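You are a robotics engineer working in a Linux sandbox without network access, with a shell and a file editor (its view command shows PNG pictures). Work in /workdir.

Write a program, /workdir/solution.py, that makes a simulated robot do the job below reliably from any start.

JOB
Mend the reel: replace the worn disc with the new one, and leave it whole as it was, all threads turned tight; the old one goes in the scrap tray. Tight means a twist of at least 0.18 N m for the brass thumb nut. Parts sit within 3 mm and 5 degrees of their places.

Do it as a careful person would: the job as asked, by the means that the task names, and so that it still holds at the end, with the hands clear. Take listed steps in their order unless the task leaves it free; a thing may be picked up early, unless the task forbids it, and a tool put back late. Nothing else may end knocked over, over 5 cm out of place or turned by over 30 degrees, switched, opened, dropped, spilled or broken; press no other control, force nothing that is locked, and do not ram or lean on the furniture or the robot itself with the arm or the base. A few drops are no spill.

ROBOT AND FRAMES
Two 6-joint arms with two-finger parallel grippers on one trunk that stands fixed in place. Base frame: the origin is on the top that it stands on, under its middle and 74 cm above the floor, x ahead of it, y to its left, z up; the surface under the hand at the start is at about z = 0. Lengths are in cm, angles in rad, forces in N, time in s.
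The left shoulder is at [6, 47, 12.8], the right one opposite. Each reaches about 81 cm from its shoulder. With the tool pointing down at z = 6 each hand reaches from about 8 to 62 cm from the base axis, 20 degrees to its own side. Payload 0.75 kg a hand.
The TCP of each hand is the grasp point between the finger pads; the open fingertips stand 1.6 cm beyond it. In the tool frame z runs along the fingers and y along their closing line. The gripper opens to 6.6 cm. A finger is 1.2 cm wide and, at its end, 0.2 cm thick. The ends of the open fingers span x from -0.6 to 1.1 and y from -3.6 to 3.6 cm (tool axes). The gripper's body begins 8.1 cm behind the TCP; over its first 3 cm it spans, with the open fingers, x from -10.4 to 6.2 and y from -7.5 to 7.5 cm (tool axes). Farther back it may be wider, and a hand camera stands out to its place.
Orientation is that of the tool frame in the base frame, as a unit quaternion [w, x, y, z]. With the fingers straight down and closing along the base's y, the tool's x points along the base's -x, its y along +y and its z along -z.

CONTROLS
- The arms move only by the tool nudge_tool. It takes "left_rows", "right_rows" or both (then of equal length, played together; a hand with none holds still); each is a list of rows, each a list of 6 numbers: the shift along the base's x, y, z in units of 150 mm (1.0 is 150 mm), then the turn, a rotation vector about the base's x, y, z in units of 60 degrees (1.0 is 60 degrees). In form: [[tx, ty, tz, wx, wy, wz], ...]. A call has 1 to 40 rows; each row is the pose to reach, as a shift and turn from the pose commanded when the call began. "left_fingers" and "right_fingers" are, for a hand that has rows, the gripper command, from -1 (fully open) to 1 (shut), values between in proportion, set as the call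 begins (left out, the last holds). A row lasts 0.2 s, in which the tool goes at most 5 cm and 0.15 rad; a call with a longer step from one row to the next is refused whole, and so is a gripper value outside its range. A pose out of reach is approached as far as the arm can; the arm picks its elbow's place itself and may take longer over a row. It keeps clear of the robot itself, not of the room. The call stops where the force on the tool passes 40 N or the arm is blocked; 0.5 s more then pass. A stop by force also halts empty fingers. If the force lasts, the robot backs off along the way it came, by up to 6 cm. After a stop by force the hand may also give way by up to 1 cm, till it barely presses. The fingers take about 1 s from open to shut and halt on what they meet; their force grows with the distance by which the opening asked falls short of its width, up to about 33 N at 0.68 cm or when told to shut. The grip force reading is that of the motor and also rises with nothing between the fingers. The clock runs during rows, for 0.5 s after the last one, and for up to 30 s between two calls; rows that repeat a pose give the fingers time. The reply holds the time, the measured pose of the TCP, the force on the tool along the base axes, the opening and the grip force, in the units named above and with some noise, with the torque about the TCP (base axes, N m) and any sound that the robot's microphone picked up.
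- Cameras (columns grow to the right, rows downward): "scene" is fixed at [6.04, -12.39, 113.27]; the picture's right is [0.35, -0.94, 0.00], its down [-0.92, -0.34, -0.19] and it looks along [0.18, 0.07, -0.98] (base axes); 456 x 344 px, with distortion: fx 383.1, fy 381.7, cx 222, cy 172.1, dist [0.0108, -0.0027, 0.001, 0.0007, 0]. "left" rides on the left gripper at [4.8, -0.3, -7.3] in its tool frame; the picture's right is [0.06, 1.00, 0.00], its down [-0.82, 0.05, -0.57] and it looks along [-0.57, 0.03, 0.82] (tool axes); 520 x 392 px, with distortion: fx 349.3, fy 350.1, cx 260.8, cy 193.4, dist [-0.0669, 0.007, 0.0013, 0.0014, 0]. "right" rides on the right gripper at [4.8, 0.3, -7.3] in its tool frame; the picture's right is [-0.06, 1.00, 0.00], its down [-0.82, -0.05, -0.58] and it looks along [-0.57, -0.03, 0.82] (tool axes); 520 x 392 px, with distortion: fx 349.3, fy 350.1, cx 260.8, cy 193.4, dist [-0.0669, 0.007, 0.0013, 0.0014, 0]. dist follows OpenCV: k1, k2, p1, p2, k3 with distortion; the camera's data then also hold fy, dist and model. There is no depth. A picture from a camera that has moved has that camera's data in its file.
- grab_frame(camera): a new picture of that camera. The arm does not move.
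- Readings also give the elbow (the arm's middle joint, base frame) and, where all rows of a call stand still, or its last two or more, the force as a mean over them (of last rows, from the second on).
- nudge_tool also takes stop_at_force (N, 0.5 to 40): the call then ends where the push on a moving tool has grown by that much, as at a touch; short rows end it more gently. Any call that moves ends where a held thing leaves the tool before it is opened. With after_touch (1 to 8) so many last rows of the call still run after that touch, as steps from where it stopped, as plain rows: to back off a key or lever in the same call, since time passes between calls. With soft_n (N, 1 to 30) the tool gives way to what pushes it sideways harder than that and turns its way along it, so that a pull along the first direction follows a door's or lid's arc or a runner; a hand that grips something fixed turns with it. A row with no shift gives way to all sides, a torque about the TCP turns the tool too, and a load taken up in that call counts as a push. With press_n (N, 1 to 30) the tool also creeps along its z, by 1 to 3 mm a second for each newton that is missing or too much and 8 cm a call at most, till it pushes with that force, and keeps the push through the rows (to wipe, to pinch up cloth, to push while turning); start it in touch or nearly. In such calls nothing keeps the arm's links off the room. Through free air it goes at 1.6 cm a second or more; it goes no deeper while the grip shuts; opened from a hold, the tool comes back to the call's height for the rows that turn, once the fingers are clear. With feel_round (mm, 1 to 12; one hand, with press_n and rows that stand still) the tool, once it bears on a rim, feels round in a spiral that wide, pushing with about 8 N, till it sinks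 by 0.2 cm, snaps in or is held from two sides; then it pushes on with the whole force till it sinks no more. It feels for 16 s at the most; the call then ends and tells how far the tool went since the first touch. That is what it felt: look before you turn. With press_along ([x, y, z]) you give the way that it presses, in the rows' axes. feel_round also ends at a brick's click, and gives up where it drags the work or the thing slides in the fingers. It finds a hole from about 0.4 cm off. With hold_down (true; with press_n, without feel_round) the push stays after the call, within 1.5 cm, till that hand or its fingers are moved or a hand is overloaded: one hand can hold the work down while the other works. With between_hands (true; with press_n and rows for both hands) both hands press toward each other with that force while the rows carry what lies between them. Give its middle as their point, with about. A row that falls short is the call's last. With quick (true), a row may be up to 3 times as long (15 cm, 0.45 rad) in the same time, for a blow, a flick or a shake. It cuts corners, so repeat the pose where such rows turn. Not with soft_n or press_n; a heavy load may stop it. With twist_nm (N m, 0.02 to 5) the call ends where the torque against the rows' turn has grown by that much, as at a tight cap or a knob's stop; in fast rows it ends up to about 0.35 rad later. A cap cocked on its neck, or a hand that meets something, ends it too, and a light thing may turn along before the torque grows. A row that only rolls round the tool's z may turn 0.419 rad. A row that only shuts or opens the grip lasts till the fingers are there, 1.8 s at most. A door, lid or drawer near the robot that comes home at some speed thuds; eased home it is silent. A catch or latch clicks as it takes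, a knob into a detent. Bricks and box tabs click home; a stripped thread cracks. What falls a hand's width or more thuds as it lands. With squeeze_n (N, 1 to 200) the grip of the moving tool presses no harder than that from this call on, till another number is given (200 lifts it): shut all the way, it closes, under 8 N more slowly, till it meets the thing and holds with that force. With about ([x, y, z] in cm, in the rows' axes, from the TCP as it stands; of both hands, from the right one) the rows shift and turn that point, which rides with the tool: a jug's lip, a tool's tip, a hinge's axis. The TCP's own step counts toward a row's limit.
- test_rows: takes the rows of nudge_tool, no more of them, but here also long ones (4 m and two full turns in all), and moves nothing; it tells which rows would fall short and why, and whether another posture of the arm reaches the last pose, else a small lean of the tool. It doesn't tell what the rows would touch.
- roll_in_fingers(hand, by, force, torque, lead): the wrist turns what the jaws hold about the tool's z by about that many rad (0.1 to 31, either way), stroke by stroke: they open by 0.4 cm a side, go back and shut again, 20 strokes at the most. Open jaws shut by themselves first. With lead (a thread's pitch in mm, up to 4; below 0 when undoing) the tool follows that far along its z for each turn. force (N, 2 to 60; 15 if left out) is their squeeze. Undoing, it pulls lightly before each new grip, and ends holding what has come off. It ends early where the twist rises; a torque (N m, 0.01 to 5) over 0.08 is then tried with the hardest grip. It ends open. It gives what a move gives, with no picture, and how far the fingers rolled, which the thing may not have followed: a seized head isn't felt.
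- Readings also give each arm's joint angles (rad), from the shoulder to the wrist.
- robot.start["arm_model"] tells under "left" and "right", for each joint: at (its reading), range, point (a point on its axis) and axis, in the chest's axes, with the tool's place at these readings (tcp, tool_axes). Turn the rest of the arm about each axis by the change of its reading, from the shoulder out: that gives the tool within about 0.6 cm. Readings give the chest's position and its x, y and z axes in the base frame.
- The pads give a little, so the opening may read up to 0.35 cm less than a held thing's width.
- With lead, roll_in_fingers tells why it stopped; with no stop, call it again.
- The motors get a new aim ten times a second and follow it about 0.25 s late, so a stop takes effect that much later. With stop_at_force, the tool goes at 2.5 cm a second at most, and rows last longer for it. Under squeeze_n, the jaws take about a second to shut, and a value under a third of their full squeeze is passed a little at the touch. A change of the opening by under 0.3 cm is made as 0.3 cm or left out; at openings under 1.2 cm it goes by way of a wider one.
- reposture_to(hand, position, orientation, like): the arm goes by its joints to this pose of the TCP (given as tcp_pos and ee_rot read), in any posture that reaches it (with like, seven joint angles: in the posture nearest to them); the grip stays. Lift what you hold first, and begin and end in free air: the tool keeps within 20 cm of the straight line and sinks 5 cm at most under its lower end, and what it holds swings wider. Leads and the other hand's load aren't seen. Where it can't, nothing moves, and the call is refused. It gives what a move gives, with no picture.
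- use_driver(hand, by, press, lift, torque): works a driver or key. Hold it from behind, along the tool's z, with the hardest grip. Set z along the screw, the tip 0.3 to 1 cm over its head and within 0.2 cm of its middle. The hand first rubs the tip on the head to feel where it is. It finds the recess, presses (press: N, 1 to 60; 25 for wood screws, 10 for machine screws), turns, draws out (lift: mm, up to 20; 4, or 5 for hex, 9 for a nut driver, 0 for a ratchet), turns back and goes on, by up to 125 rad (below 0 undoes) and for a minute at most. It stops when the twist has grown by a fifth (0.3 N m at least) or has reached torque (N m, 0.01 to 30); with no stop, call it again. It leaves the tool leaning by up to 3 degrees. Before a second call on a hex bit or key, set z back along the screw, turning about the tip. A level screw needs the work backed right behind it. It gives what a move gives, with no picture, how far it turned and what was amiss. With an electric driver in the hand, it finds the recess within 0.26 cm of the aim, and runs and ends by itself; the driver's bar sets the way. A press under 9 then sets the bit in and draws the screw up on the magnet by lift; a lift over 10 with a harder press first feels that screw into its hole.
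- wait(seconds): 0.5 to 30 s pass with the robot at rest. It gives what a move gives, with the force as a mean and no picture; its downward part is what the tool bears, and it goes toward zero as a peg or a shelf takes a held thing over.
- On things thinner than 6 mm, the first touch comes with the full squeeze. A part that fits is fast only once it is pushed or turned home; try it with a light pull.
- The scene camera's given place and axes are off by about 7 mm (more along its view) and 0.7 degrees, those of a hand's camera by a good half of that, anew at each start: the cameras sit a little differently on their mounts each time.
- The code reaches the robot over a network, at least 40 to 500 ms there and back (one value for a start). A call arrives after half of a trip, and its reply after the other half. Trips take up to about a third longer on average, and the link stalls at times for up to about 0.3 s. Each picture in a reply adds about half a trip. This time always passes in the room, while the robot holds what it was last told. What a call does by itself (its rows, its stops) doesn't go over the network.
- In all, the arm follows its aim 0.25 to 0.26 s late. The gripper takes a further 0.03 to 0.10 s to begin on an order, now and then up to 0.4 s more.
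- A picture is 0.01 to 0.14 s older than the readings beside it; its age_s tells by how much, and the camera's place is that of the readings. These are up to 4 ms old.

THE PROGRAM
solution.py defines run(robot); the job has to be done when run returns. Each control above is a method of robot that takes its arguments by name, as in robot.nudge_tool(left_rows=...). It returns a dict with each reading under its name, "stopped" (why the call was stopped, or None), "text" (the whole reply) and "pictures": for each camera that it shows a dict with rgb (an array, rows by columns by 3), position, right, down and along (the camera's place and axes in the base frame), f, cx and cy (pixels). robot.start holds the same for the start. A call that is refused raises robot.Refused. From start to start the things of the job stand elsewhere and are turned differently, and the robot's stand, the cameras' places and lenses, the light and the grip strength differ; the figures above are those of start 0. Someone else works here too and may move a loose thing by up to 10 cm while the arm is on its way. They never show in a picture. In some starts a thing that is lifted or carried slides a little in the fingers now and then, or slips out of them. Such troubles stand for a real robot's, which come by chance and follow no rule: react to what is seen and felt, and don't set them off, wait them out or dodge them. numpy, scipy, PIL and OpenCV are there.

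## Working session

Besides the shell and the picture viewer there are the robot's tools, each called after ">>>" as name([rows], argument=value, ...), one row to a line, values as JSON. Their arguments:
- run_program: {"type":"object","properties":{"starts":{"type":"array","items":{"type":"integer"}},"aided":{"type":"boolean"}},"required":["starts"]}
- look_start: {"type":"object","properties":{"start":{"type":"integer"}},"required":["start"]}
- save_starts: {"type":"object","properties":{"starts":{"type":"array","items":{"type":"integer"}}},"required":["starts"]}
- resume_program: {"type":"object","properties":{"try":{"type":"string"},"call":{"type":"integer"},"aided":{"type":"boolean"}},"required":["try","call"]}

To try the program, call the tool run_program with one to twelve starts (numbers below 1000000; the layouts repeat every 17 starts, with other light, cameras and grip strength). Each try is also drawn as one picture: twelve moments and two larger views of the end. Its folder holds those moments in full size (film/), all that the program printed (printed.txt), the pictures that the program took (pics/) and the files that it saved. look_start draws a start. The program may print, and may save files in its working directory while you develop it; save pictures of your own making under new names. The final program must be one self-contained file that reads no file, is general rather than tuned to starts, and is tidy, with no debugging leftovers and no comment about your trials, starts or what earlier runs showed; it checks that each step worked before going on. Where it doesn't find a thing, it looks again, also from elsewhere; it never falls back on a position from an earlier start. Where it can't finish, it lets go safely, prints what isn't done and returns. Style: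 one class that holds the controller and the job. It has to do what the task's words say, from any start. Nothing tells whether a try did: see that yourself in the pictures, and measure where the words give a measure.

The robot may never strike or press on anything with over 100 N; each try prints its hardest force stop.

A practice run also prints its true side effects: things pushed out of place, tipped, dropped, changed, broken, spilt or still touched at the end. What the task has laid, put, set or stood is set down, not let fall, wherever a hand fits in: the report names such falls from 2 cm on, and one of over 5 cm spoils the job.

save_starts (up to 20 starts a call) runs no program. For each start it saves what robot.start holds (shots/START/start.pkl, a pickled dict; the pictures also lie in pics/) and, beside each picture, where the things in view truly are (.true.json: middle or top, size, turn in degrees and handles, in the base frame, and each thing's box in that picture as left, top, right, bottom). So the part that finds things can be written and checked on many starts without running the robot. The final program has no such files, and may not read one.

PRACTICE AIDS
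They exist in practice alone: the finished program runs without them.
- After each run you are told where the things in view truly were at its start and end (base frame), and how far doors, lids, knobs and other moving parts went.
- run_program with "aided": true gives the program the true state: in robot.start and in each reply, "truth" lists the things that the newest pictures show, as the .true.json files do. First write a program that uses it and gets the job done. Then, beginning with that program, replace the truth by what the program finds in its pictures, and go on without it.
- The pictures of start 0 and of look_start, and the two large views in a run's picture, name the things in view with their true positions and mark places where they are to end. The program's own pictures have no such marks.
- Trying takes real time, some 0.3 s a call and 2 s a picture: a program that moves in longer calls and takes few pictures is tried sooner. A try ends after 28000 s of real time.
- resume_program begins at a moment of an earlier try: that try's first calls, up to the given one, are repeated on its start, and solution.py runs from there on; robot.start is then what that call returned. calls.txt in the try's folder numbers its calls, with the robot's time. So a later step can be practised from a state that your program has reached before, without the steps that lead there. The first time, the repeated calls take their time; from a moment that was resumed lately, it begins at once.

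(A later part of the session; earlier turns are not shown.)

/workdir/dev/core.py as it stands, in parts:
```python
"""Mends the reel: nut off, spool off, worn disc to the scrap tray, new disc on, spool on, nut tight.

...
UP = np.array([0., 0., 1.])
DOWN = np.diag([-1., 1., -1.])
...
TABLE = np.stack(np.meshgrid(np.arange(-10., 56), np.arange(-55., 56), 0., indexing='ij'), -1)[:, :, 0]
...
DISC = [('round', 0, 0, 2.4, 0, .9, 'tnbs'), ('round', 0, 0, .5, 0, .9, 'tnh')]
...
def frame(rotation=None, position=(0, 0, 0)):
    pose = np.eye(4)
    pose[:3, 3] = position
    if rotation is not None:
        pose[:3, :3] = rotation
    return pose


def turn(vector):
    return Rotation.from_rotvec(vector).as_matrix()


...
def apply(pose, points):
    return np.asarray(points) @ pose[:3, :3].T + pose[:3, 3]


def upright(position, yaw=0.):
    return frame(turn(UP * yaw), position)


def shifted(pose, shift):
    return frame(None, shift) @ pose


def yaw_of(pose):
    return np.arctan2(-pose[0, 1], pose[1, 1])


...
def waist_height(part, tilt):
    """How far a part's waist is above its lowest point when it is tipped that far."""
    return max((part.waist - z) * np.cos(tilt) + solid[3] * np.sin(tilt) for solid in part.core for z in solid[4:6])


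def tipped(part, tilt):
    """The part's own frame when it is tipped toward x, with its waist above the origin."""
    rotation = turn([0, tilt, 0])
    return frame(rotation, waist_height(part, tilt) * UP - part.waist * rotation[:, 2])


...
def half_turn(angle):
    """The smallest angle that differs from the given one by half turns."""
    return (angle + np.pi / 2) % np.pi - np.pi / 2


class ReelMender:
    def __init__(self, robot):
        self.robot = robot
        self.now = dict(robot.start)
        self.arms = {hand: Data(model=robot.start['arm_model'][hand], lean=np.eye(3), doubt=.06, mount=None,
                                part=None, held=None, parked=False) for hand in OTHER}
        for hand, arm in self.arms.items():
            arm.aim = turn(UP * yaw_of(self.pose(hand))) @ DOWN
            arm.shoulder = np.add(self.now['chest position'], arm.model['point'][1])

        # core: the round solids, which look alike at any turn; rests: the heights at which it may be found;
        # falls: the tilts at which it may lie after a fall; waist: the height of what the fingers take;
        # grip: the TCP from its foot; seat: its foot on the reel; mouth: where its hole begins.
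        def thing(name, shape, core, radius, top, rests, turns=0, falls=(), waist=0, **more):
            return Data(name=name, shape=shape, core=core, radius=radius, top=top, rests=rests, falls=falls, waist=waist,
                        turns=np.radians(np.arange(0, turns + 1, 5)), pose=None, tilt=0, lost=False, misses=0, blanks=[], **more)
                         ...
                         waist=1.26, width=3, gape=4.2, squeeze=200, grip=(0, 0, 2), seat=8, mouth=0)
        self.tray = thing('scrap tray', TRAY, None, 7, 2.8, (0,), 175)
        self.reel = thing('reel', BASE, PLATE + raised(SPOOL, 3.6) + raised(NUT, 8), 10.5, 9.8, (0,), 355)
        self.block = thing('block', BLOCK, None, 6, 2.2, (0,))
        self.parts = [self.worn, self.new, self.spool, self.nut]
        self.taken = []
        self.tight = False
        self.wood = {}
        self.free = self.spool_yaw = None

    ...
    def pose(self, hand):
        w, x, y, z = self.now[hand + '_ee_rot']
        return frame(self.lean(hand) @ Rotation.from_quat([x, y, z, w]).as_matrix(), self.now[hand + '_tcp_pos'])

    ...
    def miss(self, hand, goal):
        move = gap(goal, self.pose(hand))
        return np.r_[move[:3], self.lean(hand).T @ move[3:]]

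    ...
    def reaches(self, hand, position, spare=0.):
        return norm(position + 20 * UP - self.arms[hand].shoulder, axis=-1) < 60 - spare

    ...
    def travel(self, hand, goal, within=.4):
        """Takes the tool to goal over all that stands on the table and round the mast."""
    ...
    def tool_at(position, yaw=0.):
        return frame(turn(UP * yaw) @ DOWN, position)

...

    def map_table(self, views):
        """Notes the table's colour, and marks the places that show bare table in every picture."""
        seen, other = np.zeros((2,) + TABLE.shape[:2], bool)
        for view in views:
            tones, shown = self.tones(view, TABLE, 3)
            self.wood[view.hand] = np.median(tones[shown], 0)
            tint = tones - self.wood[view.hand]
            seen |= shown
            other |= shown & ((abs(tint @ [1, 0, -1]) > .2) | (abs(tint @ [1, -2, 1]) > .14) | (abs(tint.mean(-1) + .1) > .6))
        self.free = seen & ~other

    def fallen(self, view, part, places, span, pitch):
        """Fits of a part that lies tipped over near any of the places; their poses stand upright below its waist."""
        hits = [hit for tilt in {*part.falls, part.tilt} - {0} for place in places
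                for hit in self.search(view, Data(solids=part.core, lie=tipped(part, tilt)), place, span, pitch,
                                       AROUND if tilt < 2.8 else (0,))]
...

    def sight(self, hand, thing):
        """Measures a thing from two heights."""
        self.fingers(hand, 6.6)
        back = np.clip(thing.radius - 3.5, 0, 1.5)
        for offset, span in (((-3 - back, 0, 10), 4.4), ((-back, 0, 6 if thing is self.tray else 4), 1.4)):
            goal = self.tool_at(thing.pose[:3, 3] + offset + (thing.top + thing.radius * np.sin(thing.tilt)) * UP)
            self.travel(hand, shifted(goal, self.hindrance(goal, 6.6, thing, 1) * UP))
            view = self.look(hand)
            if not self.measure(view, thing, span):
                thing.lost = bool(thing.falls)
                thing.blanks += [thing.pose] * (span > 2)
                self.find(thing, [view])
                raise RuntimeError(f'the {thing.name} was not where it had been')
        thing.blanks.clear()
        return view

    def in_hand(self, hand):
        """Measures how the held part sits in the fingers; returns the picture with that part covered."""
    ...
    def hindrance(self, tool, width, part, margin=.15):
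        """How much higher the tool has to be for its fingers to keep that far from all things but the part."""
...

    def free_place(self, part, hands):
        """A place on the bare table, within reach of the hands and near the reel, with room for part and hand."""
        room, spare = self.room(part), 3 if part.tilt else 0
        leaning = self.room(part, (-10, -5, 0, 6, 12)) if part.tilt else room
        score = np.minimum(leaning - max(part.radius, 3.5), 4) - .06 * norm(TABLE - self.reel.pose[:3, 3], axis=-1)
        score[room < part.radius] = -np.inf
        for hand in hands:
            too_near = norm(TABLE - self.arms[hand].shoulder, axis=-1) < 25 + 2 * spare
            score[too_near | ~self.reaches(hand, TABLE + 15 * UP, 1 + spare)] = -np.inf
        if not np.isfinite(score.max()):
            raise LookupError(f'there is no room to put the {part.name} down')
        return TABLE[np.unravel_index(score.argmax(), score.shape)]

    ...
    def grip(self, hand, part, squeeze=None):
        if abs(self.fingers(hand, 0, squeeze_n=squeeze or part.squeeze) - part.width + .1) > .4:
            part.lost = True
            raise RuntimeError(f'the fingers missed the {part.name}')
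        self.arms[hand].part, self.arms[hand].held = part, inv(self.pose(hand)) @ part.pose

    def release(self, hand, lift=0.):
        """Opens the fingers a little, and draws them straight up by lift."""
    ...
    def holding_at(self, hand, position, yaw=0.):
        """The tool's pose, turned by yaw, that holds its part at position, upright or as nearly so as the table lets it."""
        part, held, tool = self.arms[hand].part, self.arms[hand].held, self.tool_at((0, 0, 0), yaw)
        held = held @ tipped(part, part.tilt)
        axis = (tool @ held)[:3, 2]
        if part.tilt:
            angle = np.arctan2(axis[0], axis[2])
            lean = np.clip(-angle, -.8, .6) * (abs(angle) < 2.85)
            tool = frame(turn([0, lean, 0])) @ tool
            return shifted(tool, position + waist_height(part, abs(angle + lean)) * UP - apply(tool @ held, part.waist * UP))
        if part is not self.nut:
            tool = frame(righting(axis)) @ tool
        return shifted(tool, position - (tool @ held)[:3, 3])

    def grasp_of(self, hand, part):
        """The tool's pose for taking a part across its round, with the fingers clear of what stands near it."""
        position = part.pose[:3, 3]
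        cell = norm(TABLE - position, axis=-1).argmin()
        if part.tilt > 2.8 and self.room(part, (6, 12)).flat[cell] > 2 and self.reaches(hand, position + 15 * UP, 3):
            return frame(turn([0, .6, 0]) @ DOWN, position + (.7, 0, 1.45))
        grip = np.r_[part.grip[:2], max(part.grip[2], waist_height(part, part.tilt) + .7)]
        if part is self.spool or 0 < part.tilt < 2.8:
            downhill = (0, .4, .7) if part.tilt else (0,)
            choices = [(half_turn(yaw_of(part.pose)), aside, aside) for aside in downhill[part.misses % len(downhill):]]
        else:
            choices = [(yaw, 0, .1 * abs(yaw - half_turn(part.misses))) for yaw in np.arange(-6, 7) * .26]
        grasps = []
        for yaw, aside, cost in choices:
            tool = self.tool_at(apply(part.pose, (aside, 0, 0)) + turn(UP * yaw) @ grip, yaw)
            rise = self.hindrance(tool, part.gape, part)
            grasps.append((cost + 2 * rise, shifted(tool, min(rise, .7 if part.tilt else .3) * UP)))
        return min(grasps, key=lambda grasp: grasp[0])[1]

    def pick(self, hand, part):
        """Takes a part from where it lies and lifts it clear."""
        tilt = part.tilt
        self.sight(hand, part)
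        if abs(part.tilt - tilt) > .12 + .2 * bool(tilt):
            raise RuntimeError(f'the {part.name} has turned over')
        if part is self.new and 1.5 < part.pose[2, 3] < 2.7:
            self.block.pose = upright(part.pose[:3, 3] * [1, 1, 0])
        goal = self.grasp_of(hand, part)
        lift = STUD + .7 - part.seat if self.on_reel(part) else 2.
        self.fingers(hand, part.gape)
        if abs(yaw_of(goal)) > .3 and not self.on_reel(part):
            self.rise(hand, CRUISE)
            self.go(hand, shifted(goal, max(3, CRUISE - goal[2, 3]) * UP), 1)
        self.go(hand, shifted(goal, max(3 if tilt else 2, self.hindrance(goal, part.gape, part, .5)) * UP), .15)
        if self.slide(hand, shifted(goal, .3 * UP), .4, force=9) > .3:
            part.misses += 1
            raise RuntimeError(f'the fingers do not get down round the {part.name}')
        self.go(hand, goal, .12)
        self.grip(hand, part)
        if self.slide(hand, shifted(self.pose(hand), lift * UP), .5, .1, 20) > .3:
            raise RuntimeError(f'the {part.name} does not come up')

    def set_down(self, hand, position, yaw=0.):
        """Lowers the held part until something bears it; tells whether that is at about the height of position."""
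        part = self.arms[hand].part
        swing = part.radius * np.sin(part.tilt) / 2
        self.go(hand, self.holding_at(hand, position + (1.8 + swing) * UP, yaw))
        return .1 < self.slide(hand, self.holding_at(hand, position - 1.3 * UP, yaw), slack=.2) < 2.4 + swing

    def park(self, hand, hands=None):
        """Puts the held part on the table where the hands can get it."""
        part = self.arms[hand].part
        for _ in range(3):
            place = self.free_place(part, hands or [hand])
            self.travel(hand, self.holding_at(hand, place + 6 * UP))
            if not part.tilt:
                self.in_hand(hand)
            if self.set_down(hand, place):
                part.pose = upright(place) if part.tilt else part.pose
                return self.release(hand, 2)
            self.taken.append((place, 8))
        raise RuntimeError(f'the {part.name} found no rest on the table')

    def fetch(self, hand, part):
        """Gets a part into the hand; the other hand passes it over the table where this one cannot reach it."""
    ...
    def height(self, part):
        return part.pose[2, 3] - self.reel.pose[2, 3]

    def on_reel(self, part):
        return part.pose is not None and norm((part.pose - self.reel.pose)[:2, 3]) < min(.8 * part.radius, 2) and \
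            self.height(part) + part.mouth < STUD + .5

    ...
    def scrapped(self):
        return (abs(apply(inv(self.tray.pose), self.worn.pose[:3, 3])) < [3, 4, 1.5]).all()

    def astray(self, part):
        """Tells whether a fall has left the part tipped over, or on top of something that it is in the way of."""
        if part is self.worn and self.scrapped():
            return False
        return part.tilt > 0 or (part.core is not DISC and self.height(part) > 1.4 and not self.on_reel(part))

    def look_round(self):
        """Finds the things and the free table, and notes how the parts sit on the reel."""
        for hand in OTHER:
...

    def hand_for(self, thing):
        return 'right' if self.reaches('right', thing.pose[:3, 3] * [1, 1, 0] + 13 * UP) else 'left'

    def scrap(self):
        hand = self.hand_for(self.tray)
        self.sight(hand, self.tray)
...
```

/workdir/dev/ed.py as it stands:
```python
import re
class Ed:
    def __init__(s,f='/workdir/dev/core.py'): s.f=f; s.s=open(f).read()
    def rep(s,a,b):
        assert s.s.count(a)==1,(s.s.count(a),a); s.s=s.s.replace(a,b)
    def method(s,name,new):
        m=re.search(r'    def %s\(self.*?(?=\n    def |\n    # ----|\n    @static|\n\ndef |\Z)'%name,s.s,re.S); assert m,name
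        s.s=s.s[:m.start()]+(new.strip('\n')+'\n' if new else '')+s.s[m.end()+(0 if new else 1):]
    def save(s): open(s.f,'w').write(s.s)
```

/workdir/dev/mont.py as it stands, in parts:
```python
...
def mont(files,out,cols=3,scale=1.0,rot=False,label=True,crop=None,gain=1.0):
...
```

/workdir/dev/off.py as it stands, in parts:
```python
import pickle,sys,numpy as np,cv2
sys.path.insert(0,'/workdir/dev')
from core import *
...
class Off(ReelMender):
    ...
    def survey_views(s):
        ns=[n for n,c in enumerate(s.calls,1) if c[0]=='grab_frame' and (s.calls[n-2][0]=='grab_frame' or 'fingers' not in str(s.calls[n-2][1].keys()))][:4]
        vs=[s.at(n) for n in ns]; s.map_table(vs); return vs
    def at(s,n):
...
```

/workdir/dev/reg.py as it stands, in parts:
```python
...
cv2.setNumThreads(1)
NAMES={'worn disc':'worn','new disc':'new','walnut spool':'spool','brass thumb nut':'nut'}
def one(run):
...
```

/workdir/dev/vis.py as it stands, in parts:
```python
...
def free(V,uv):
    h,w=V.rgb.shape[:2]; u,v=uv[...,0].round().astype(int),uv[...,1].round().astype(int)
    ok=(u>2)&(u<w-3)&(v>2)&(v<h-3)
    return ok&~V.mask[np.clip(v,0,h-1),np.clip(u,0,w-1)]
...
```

```bash
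cd /workdir/dev && cat > t.py <<'E'
from ed import Ed
e=Ed()
e.rep("part=None, held=None, parked=False)","part=None, held=None, askew=False, parked=False)")
e.rep("self.free = self.spool_yaw = None","self.free = self.leaflet = self.spool_yaw = None")
e.method('map_table','''
    def map_table(self, views):
        """Notes the table's colour, where the leaflet is, and the places that show bare table in every picture."""
        seen, other, paper = np.zeros((3,) + TABLE.shape[:2], bool)
        for view in views:
            tones, shown = self.tones(view, TABLE, 3)
            self.wood[view.hand] = np.median(tones[shown], 0)
            tint = tones - self.wood[view.hand]
            seen |= shown
            other |= shown & ((abs(tint @ [1, 0, -1]) > .2) | (abs(tint @ [1, -2, 1]) > .14) | (abs(tint.mean(-1) + .1) > .6))
            paper |= shown & (tint @ [1, 0, -1] < -.2) & (tint[..., 2] > .1) & (TABLE[..., 0] > 18)
        self.free = seen & ~other
        count, labels, stats, _ = cv2.connectedComponentsWithStats(np.uint8(paper))
        self.leaflet = TABLE[paper & (stats[labels, 4] > 110)]
''')
e.rep('''    def sight(self, hand, thing):''','''    def way_out(self, thing):
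        """Where the mast, a shoulder or the leaflet leaves an upright hand no room at a part: the way from them."""
        place = thing.pose[:3, 3]
        near = list(self.leaflet[norm((self.leaflet - place)[:, :2], axis=1) < 6.5])
        near += [arm.shoulder for arm in self.arms.values() if norm((arm.shoulder - place)[:2]) < 19]
        if abs(place[:2]).max() < 10:
            near.append(np.zeros(3))
        cramped = near and thing.falls and not self.on_reel(thing)
        return (place - np.mean(near, 0)) * [1, 1, 0] if cramped else np.zeros(3)

    def within_wrist(self, hand, place, yaw):
        """The smallest of the yaws, half turns apart, that the wrist can take at a place."""
        x, y, _ = place - self.arms[hand].shoulder
        heading, yaw = np.arctan2(y, x), half_turn(yaw)
        return yaw + np.pi * np.sign(heading) * (abs(heading - yaw) > 2.8)

    def stance(self, hand, thing):
        """The lean and the yaw with which the hand gets at a thing."""
        way = self.way_out(thing)
        if not way.any():
            return np.eye(3), 0.
        return turn(.5 * np.cross(UP, way) / norm(way)), self.within_wrist(hand, thing.pose[:3, 3], np.arctan2(way[1], way[0]))

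    def sight(self, hand, thing):''')
e.rep('''            goal = self.tool_at(thing.pose[:3, 3] + offset + (thing.top + thing.radius * np.sin(thing.tilt)) * UP)
''','''            lean, yaw = self.stance(hand, thing)
            top = thing.pose[:3, 3] + (thing.top + thing.radius * np.sin(thing.tilt)) * UP
            goal = frame(lean @ turn(UP * yaw), top) @ frame(DOWN, offset)
''')
e.method('free_place','''
    def free_place(self, part, hands, askew):
        """A place on the bare table, within reach of the hands and near the reel, with room for part and hand."""
        room, spare = self.room(part), 3 if askew else 0
        leaning = self.room(part, (-10, -5, 0, 6, 12)) if askew else room
        score = np.minimum(leaning - max(part.radius, 3.5), 4) - .06 * norm(TABLE - self.reel.pose[:3, 3], axis=-1)
        score[room < part.radius] = -np.inf
        for hand in hands:
            too_near = norm(TABLE - self.arms[hand].shoulder, axis=-1) < 25 + 2 * spare
            score[too_near | ~self.reaches(hand, TABLE + 15 * UP, 1 + spare)] = -np.inf
        if not np.isfinite(score.max()):
            raise LookupError(f'there is no room to put the {part.name} down')
        return TABLE[np.unravel_index(score.argmax(), score.shape)]
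''')
e.rep('''        self.arms[hand].part, self.arms[hand].held = part, inv(self.pose(hand)) @ part.pose
''','''        arm, tool = self.arms[hand], self.pose(hand)
        arm.part, arm.held, arm.askew = part, inv(tool) @ part.pose, part.tilt > 0 or tool[2, 2] > -np.cos(.3)
''')
e.rep('''        part, held, tool = self.arms[hand].part, self.arms[hand].held, self.tool_at((0, 0, 0), yaw)
        held = held @ tipped(part, part.tilt)
        axis = (tool @ held)[:3, 2]
        if part.tilt:
''','''        arm, tool = self.arms[hand], self.tool_at((0, 0, 0), yaw)
        part, held = arm.part, arm.held @ tipped(arm.part, arm.part.tilt)
        axis = (tool @ held)[:3, 2]
        if arm.askew:
''')
e.method('grasp_of','''
    def grasp_of(self, hand, part):
        """The tool's pose for taking a part across its round, with the fingers clear of what stands near it."""
        place, (lean, best_yaw) = part.pose[:3, 3], self.stance(hand, part)
        room = self.room(part, (6, 12)).flat[norm(TABLE - place, axis=-1).argmin()]
        if part.tilt > 2.8 and not best_yaw and room > 2 and self.reaches(hand, place + 15 * UP, 3):
            return frame(turn([0, .6, 0]) @ DOWN, place + (.7, 0, 1.45))
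        waist = waist_height(part, part.tilt)
        grip = np.r_[part.grip[:2], max(part.grip[2] - waist, .7) + .2 * bool(best_yaw)]
        if 0 < part.tilt < 2.8:
            choices = [(yaw_of(part.pose), downhill, downhill) for downhill in (0, .4, .7)[part.misses % 3:]]
        elif part is self.spool and not best_yaw:
            choices = [(yaw_of(part.pose), 0, 0)]
        else:
            choices = [(best_yaw + yaw, 0, .1 * abs(yaw - half_turn(part.misses))) for yaw in np.arange(-6, 7) * .26]
        grasps = []
        for yaw, downhill, cost in choices:
            rotation = lean @ turn(UP * self.within_wrist(hand, place, yaw))
            tool = frame(rotation, apply(part.pose, (downhill, 0, waist))) @ frame(DOWN, grip)
            rise = self.hindrance(tool, part.gape, part)
            grasps.append((cost + 2 * rise, shifted(tool, min(rise, .7 if part.tilt else .3) * UP)))
        return min(grasps, key=lambda grasp: grasp[0])[1]
''')
e.rep('''        tilt = part.tilt
        self.sight(hand, part)
        if abs(part.tilt - tilt) > .12 + .2 * bool(tilt):
            raise RuntimeError(f'the {part.name} has turned over')
''','''        astray = self.astray(part)
        self.sight(hand, part)
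        if self.astray(part) and not astray:
            raise RuntimeError(f'the {part.name} has to be put straight first')
''')
e.rep("        if abs(yaw_of(goal)) > .3 and not self.on_reel(part):","        if norm(self.miss(hand, goal)[3:]) > .3 and not self.on_reel(part):")
e.rep("max(3 if tilt else 2,","max(3 if astray else 2,")
e.method('park','''
    def park(self, hand, hands=None):
        """Puts the held part on the table where the hands can get it."""
        part, askew = self.arms[hand].part, self.arms[hand].askew
        for _ in range(3):
            place = self.free_place(part, hands or [hand], askew)
            self.travel(hand, self.holding_at(hand, place + 6 * UP))
            if not askew:
                self.in_hand(hand)
            if self.set_down(hand, place):
                part.pose = upright(place) if askew else part.pose
                return self.release(hand, 2)
            self.taken.append((place, 8))
        raise RuntimeError(f'the {part.name} found no rest on the table')
''')
e.method('astray','''
    def astray(self, part):
        """Tells whether the part lies tipped over, or where it is hard to get at, or on top of something else."""
        if part is self.worn and self.scrapped():
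            return False
        on_top = part.core is not DISC and self.height(part) > 1.4 and not self.on_reel(part)
        return part.tilt > 0 or self.way_out(part).any() or on_top
''')
e.method('hand_for','''
    def hand_for(self, thing):
        x, y, _ = thing.pose[:3, 3]
        return 'right' if self.reaches('right', np.array([x, y, 13])) and (x > 10 or y < 0) else 'left'
''')
e.save()
E
python t.py && cat > t2.py <<'E'
import sys,glob,time; sys.path.insert(0,'/workdir/dev')
from off import *
ims=[]
for run in sorted(glob.glob('/workdir/runs/02[78]_start*')+glob.glob('/workdir/runs/018_start*')):
    m=Off(run); m.survey_views()
    im=np.zeros(m.free.shape+(3,),np.uint8); im[m.free]=(60,110,160)
    for p in m.leaflet: im[int(p[0]+10),int(p[1]+55)]=255
    T={t['name']:t for c in m.calls[:22] if not isinstance(c[2],str) for t in c[2].get('truth',[])+m.st['truth']}
    d=[]
    for k in ('new disc','walnut spool'):
        if k in T:
            c=T[k]['centre']; im[int(c[0]+10),int(c[1]+55)]=(0,0,255); d.append(norm((m.leaflet-c)[:,:2],axis=1).min() if len(m.leaflet) else 99)
    im=cv2.resize(im[::-1,::-1],None,fx=2.4,fy=2.4,interpolation=cv2.INTER_NEAREST); cv2.putText(im,run[14:]+' '+str(np.round(d)),(3,150),0,.45,(0,255,255),1); ims.append(im)
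mont(ims,'/workdir/viz/m.png',6)
E
python t2.py
```

```text
(no output)
```

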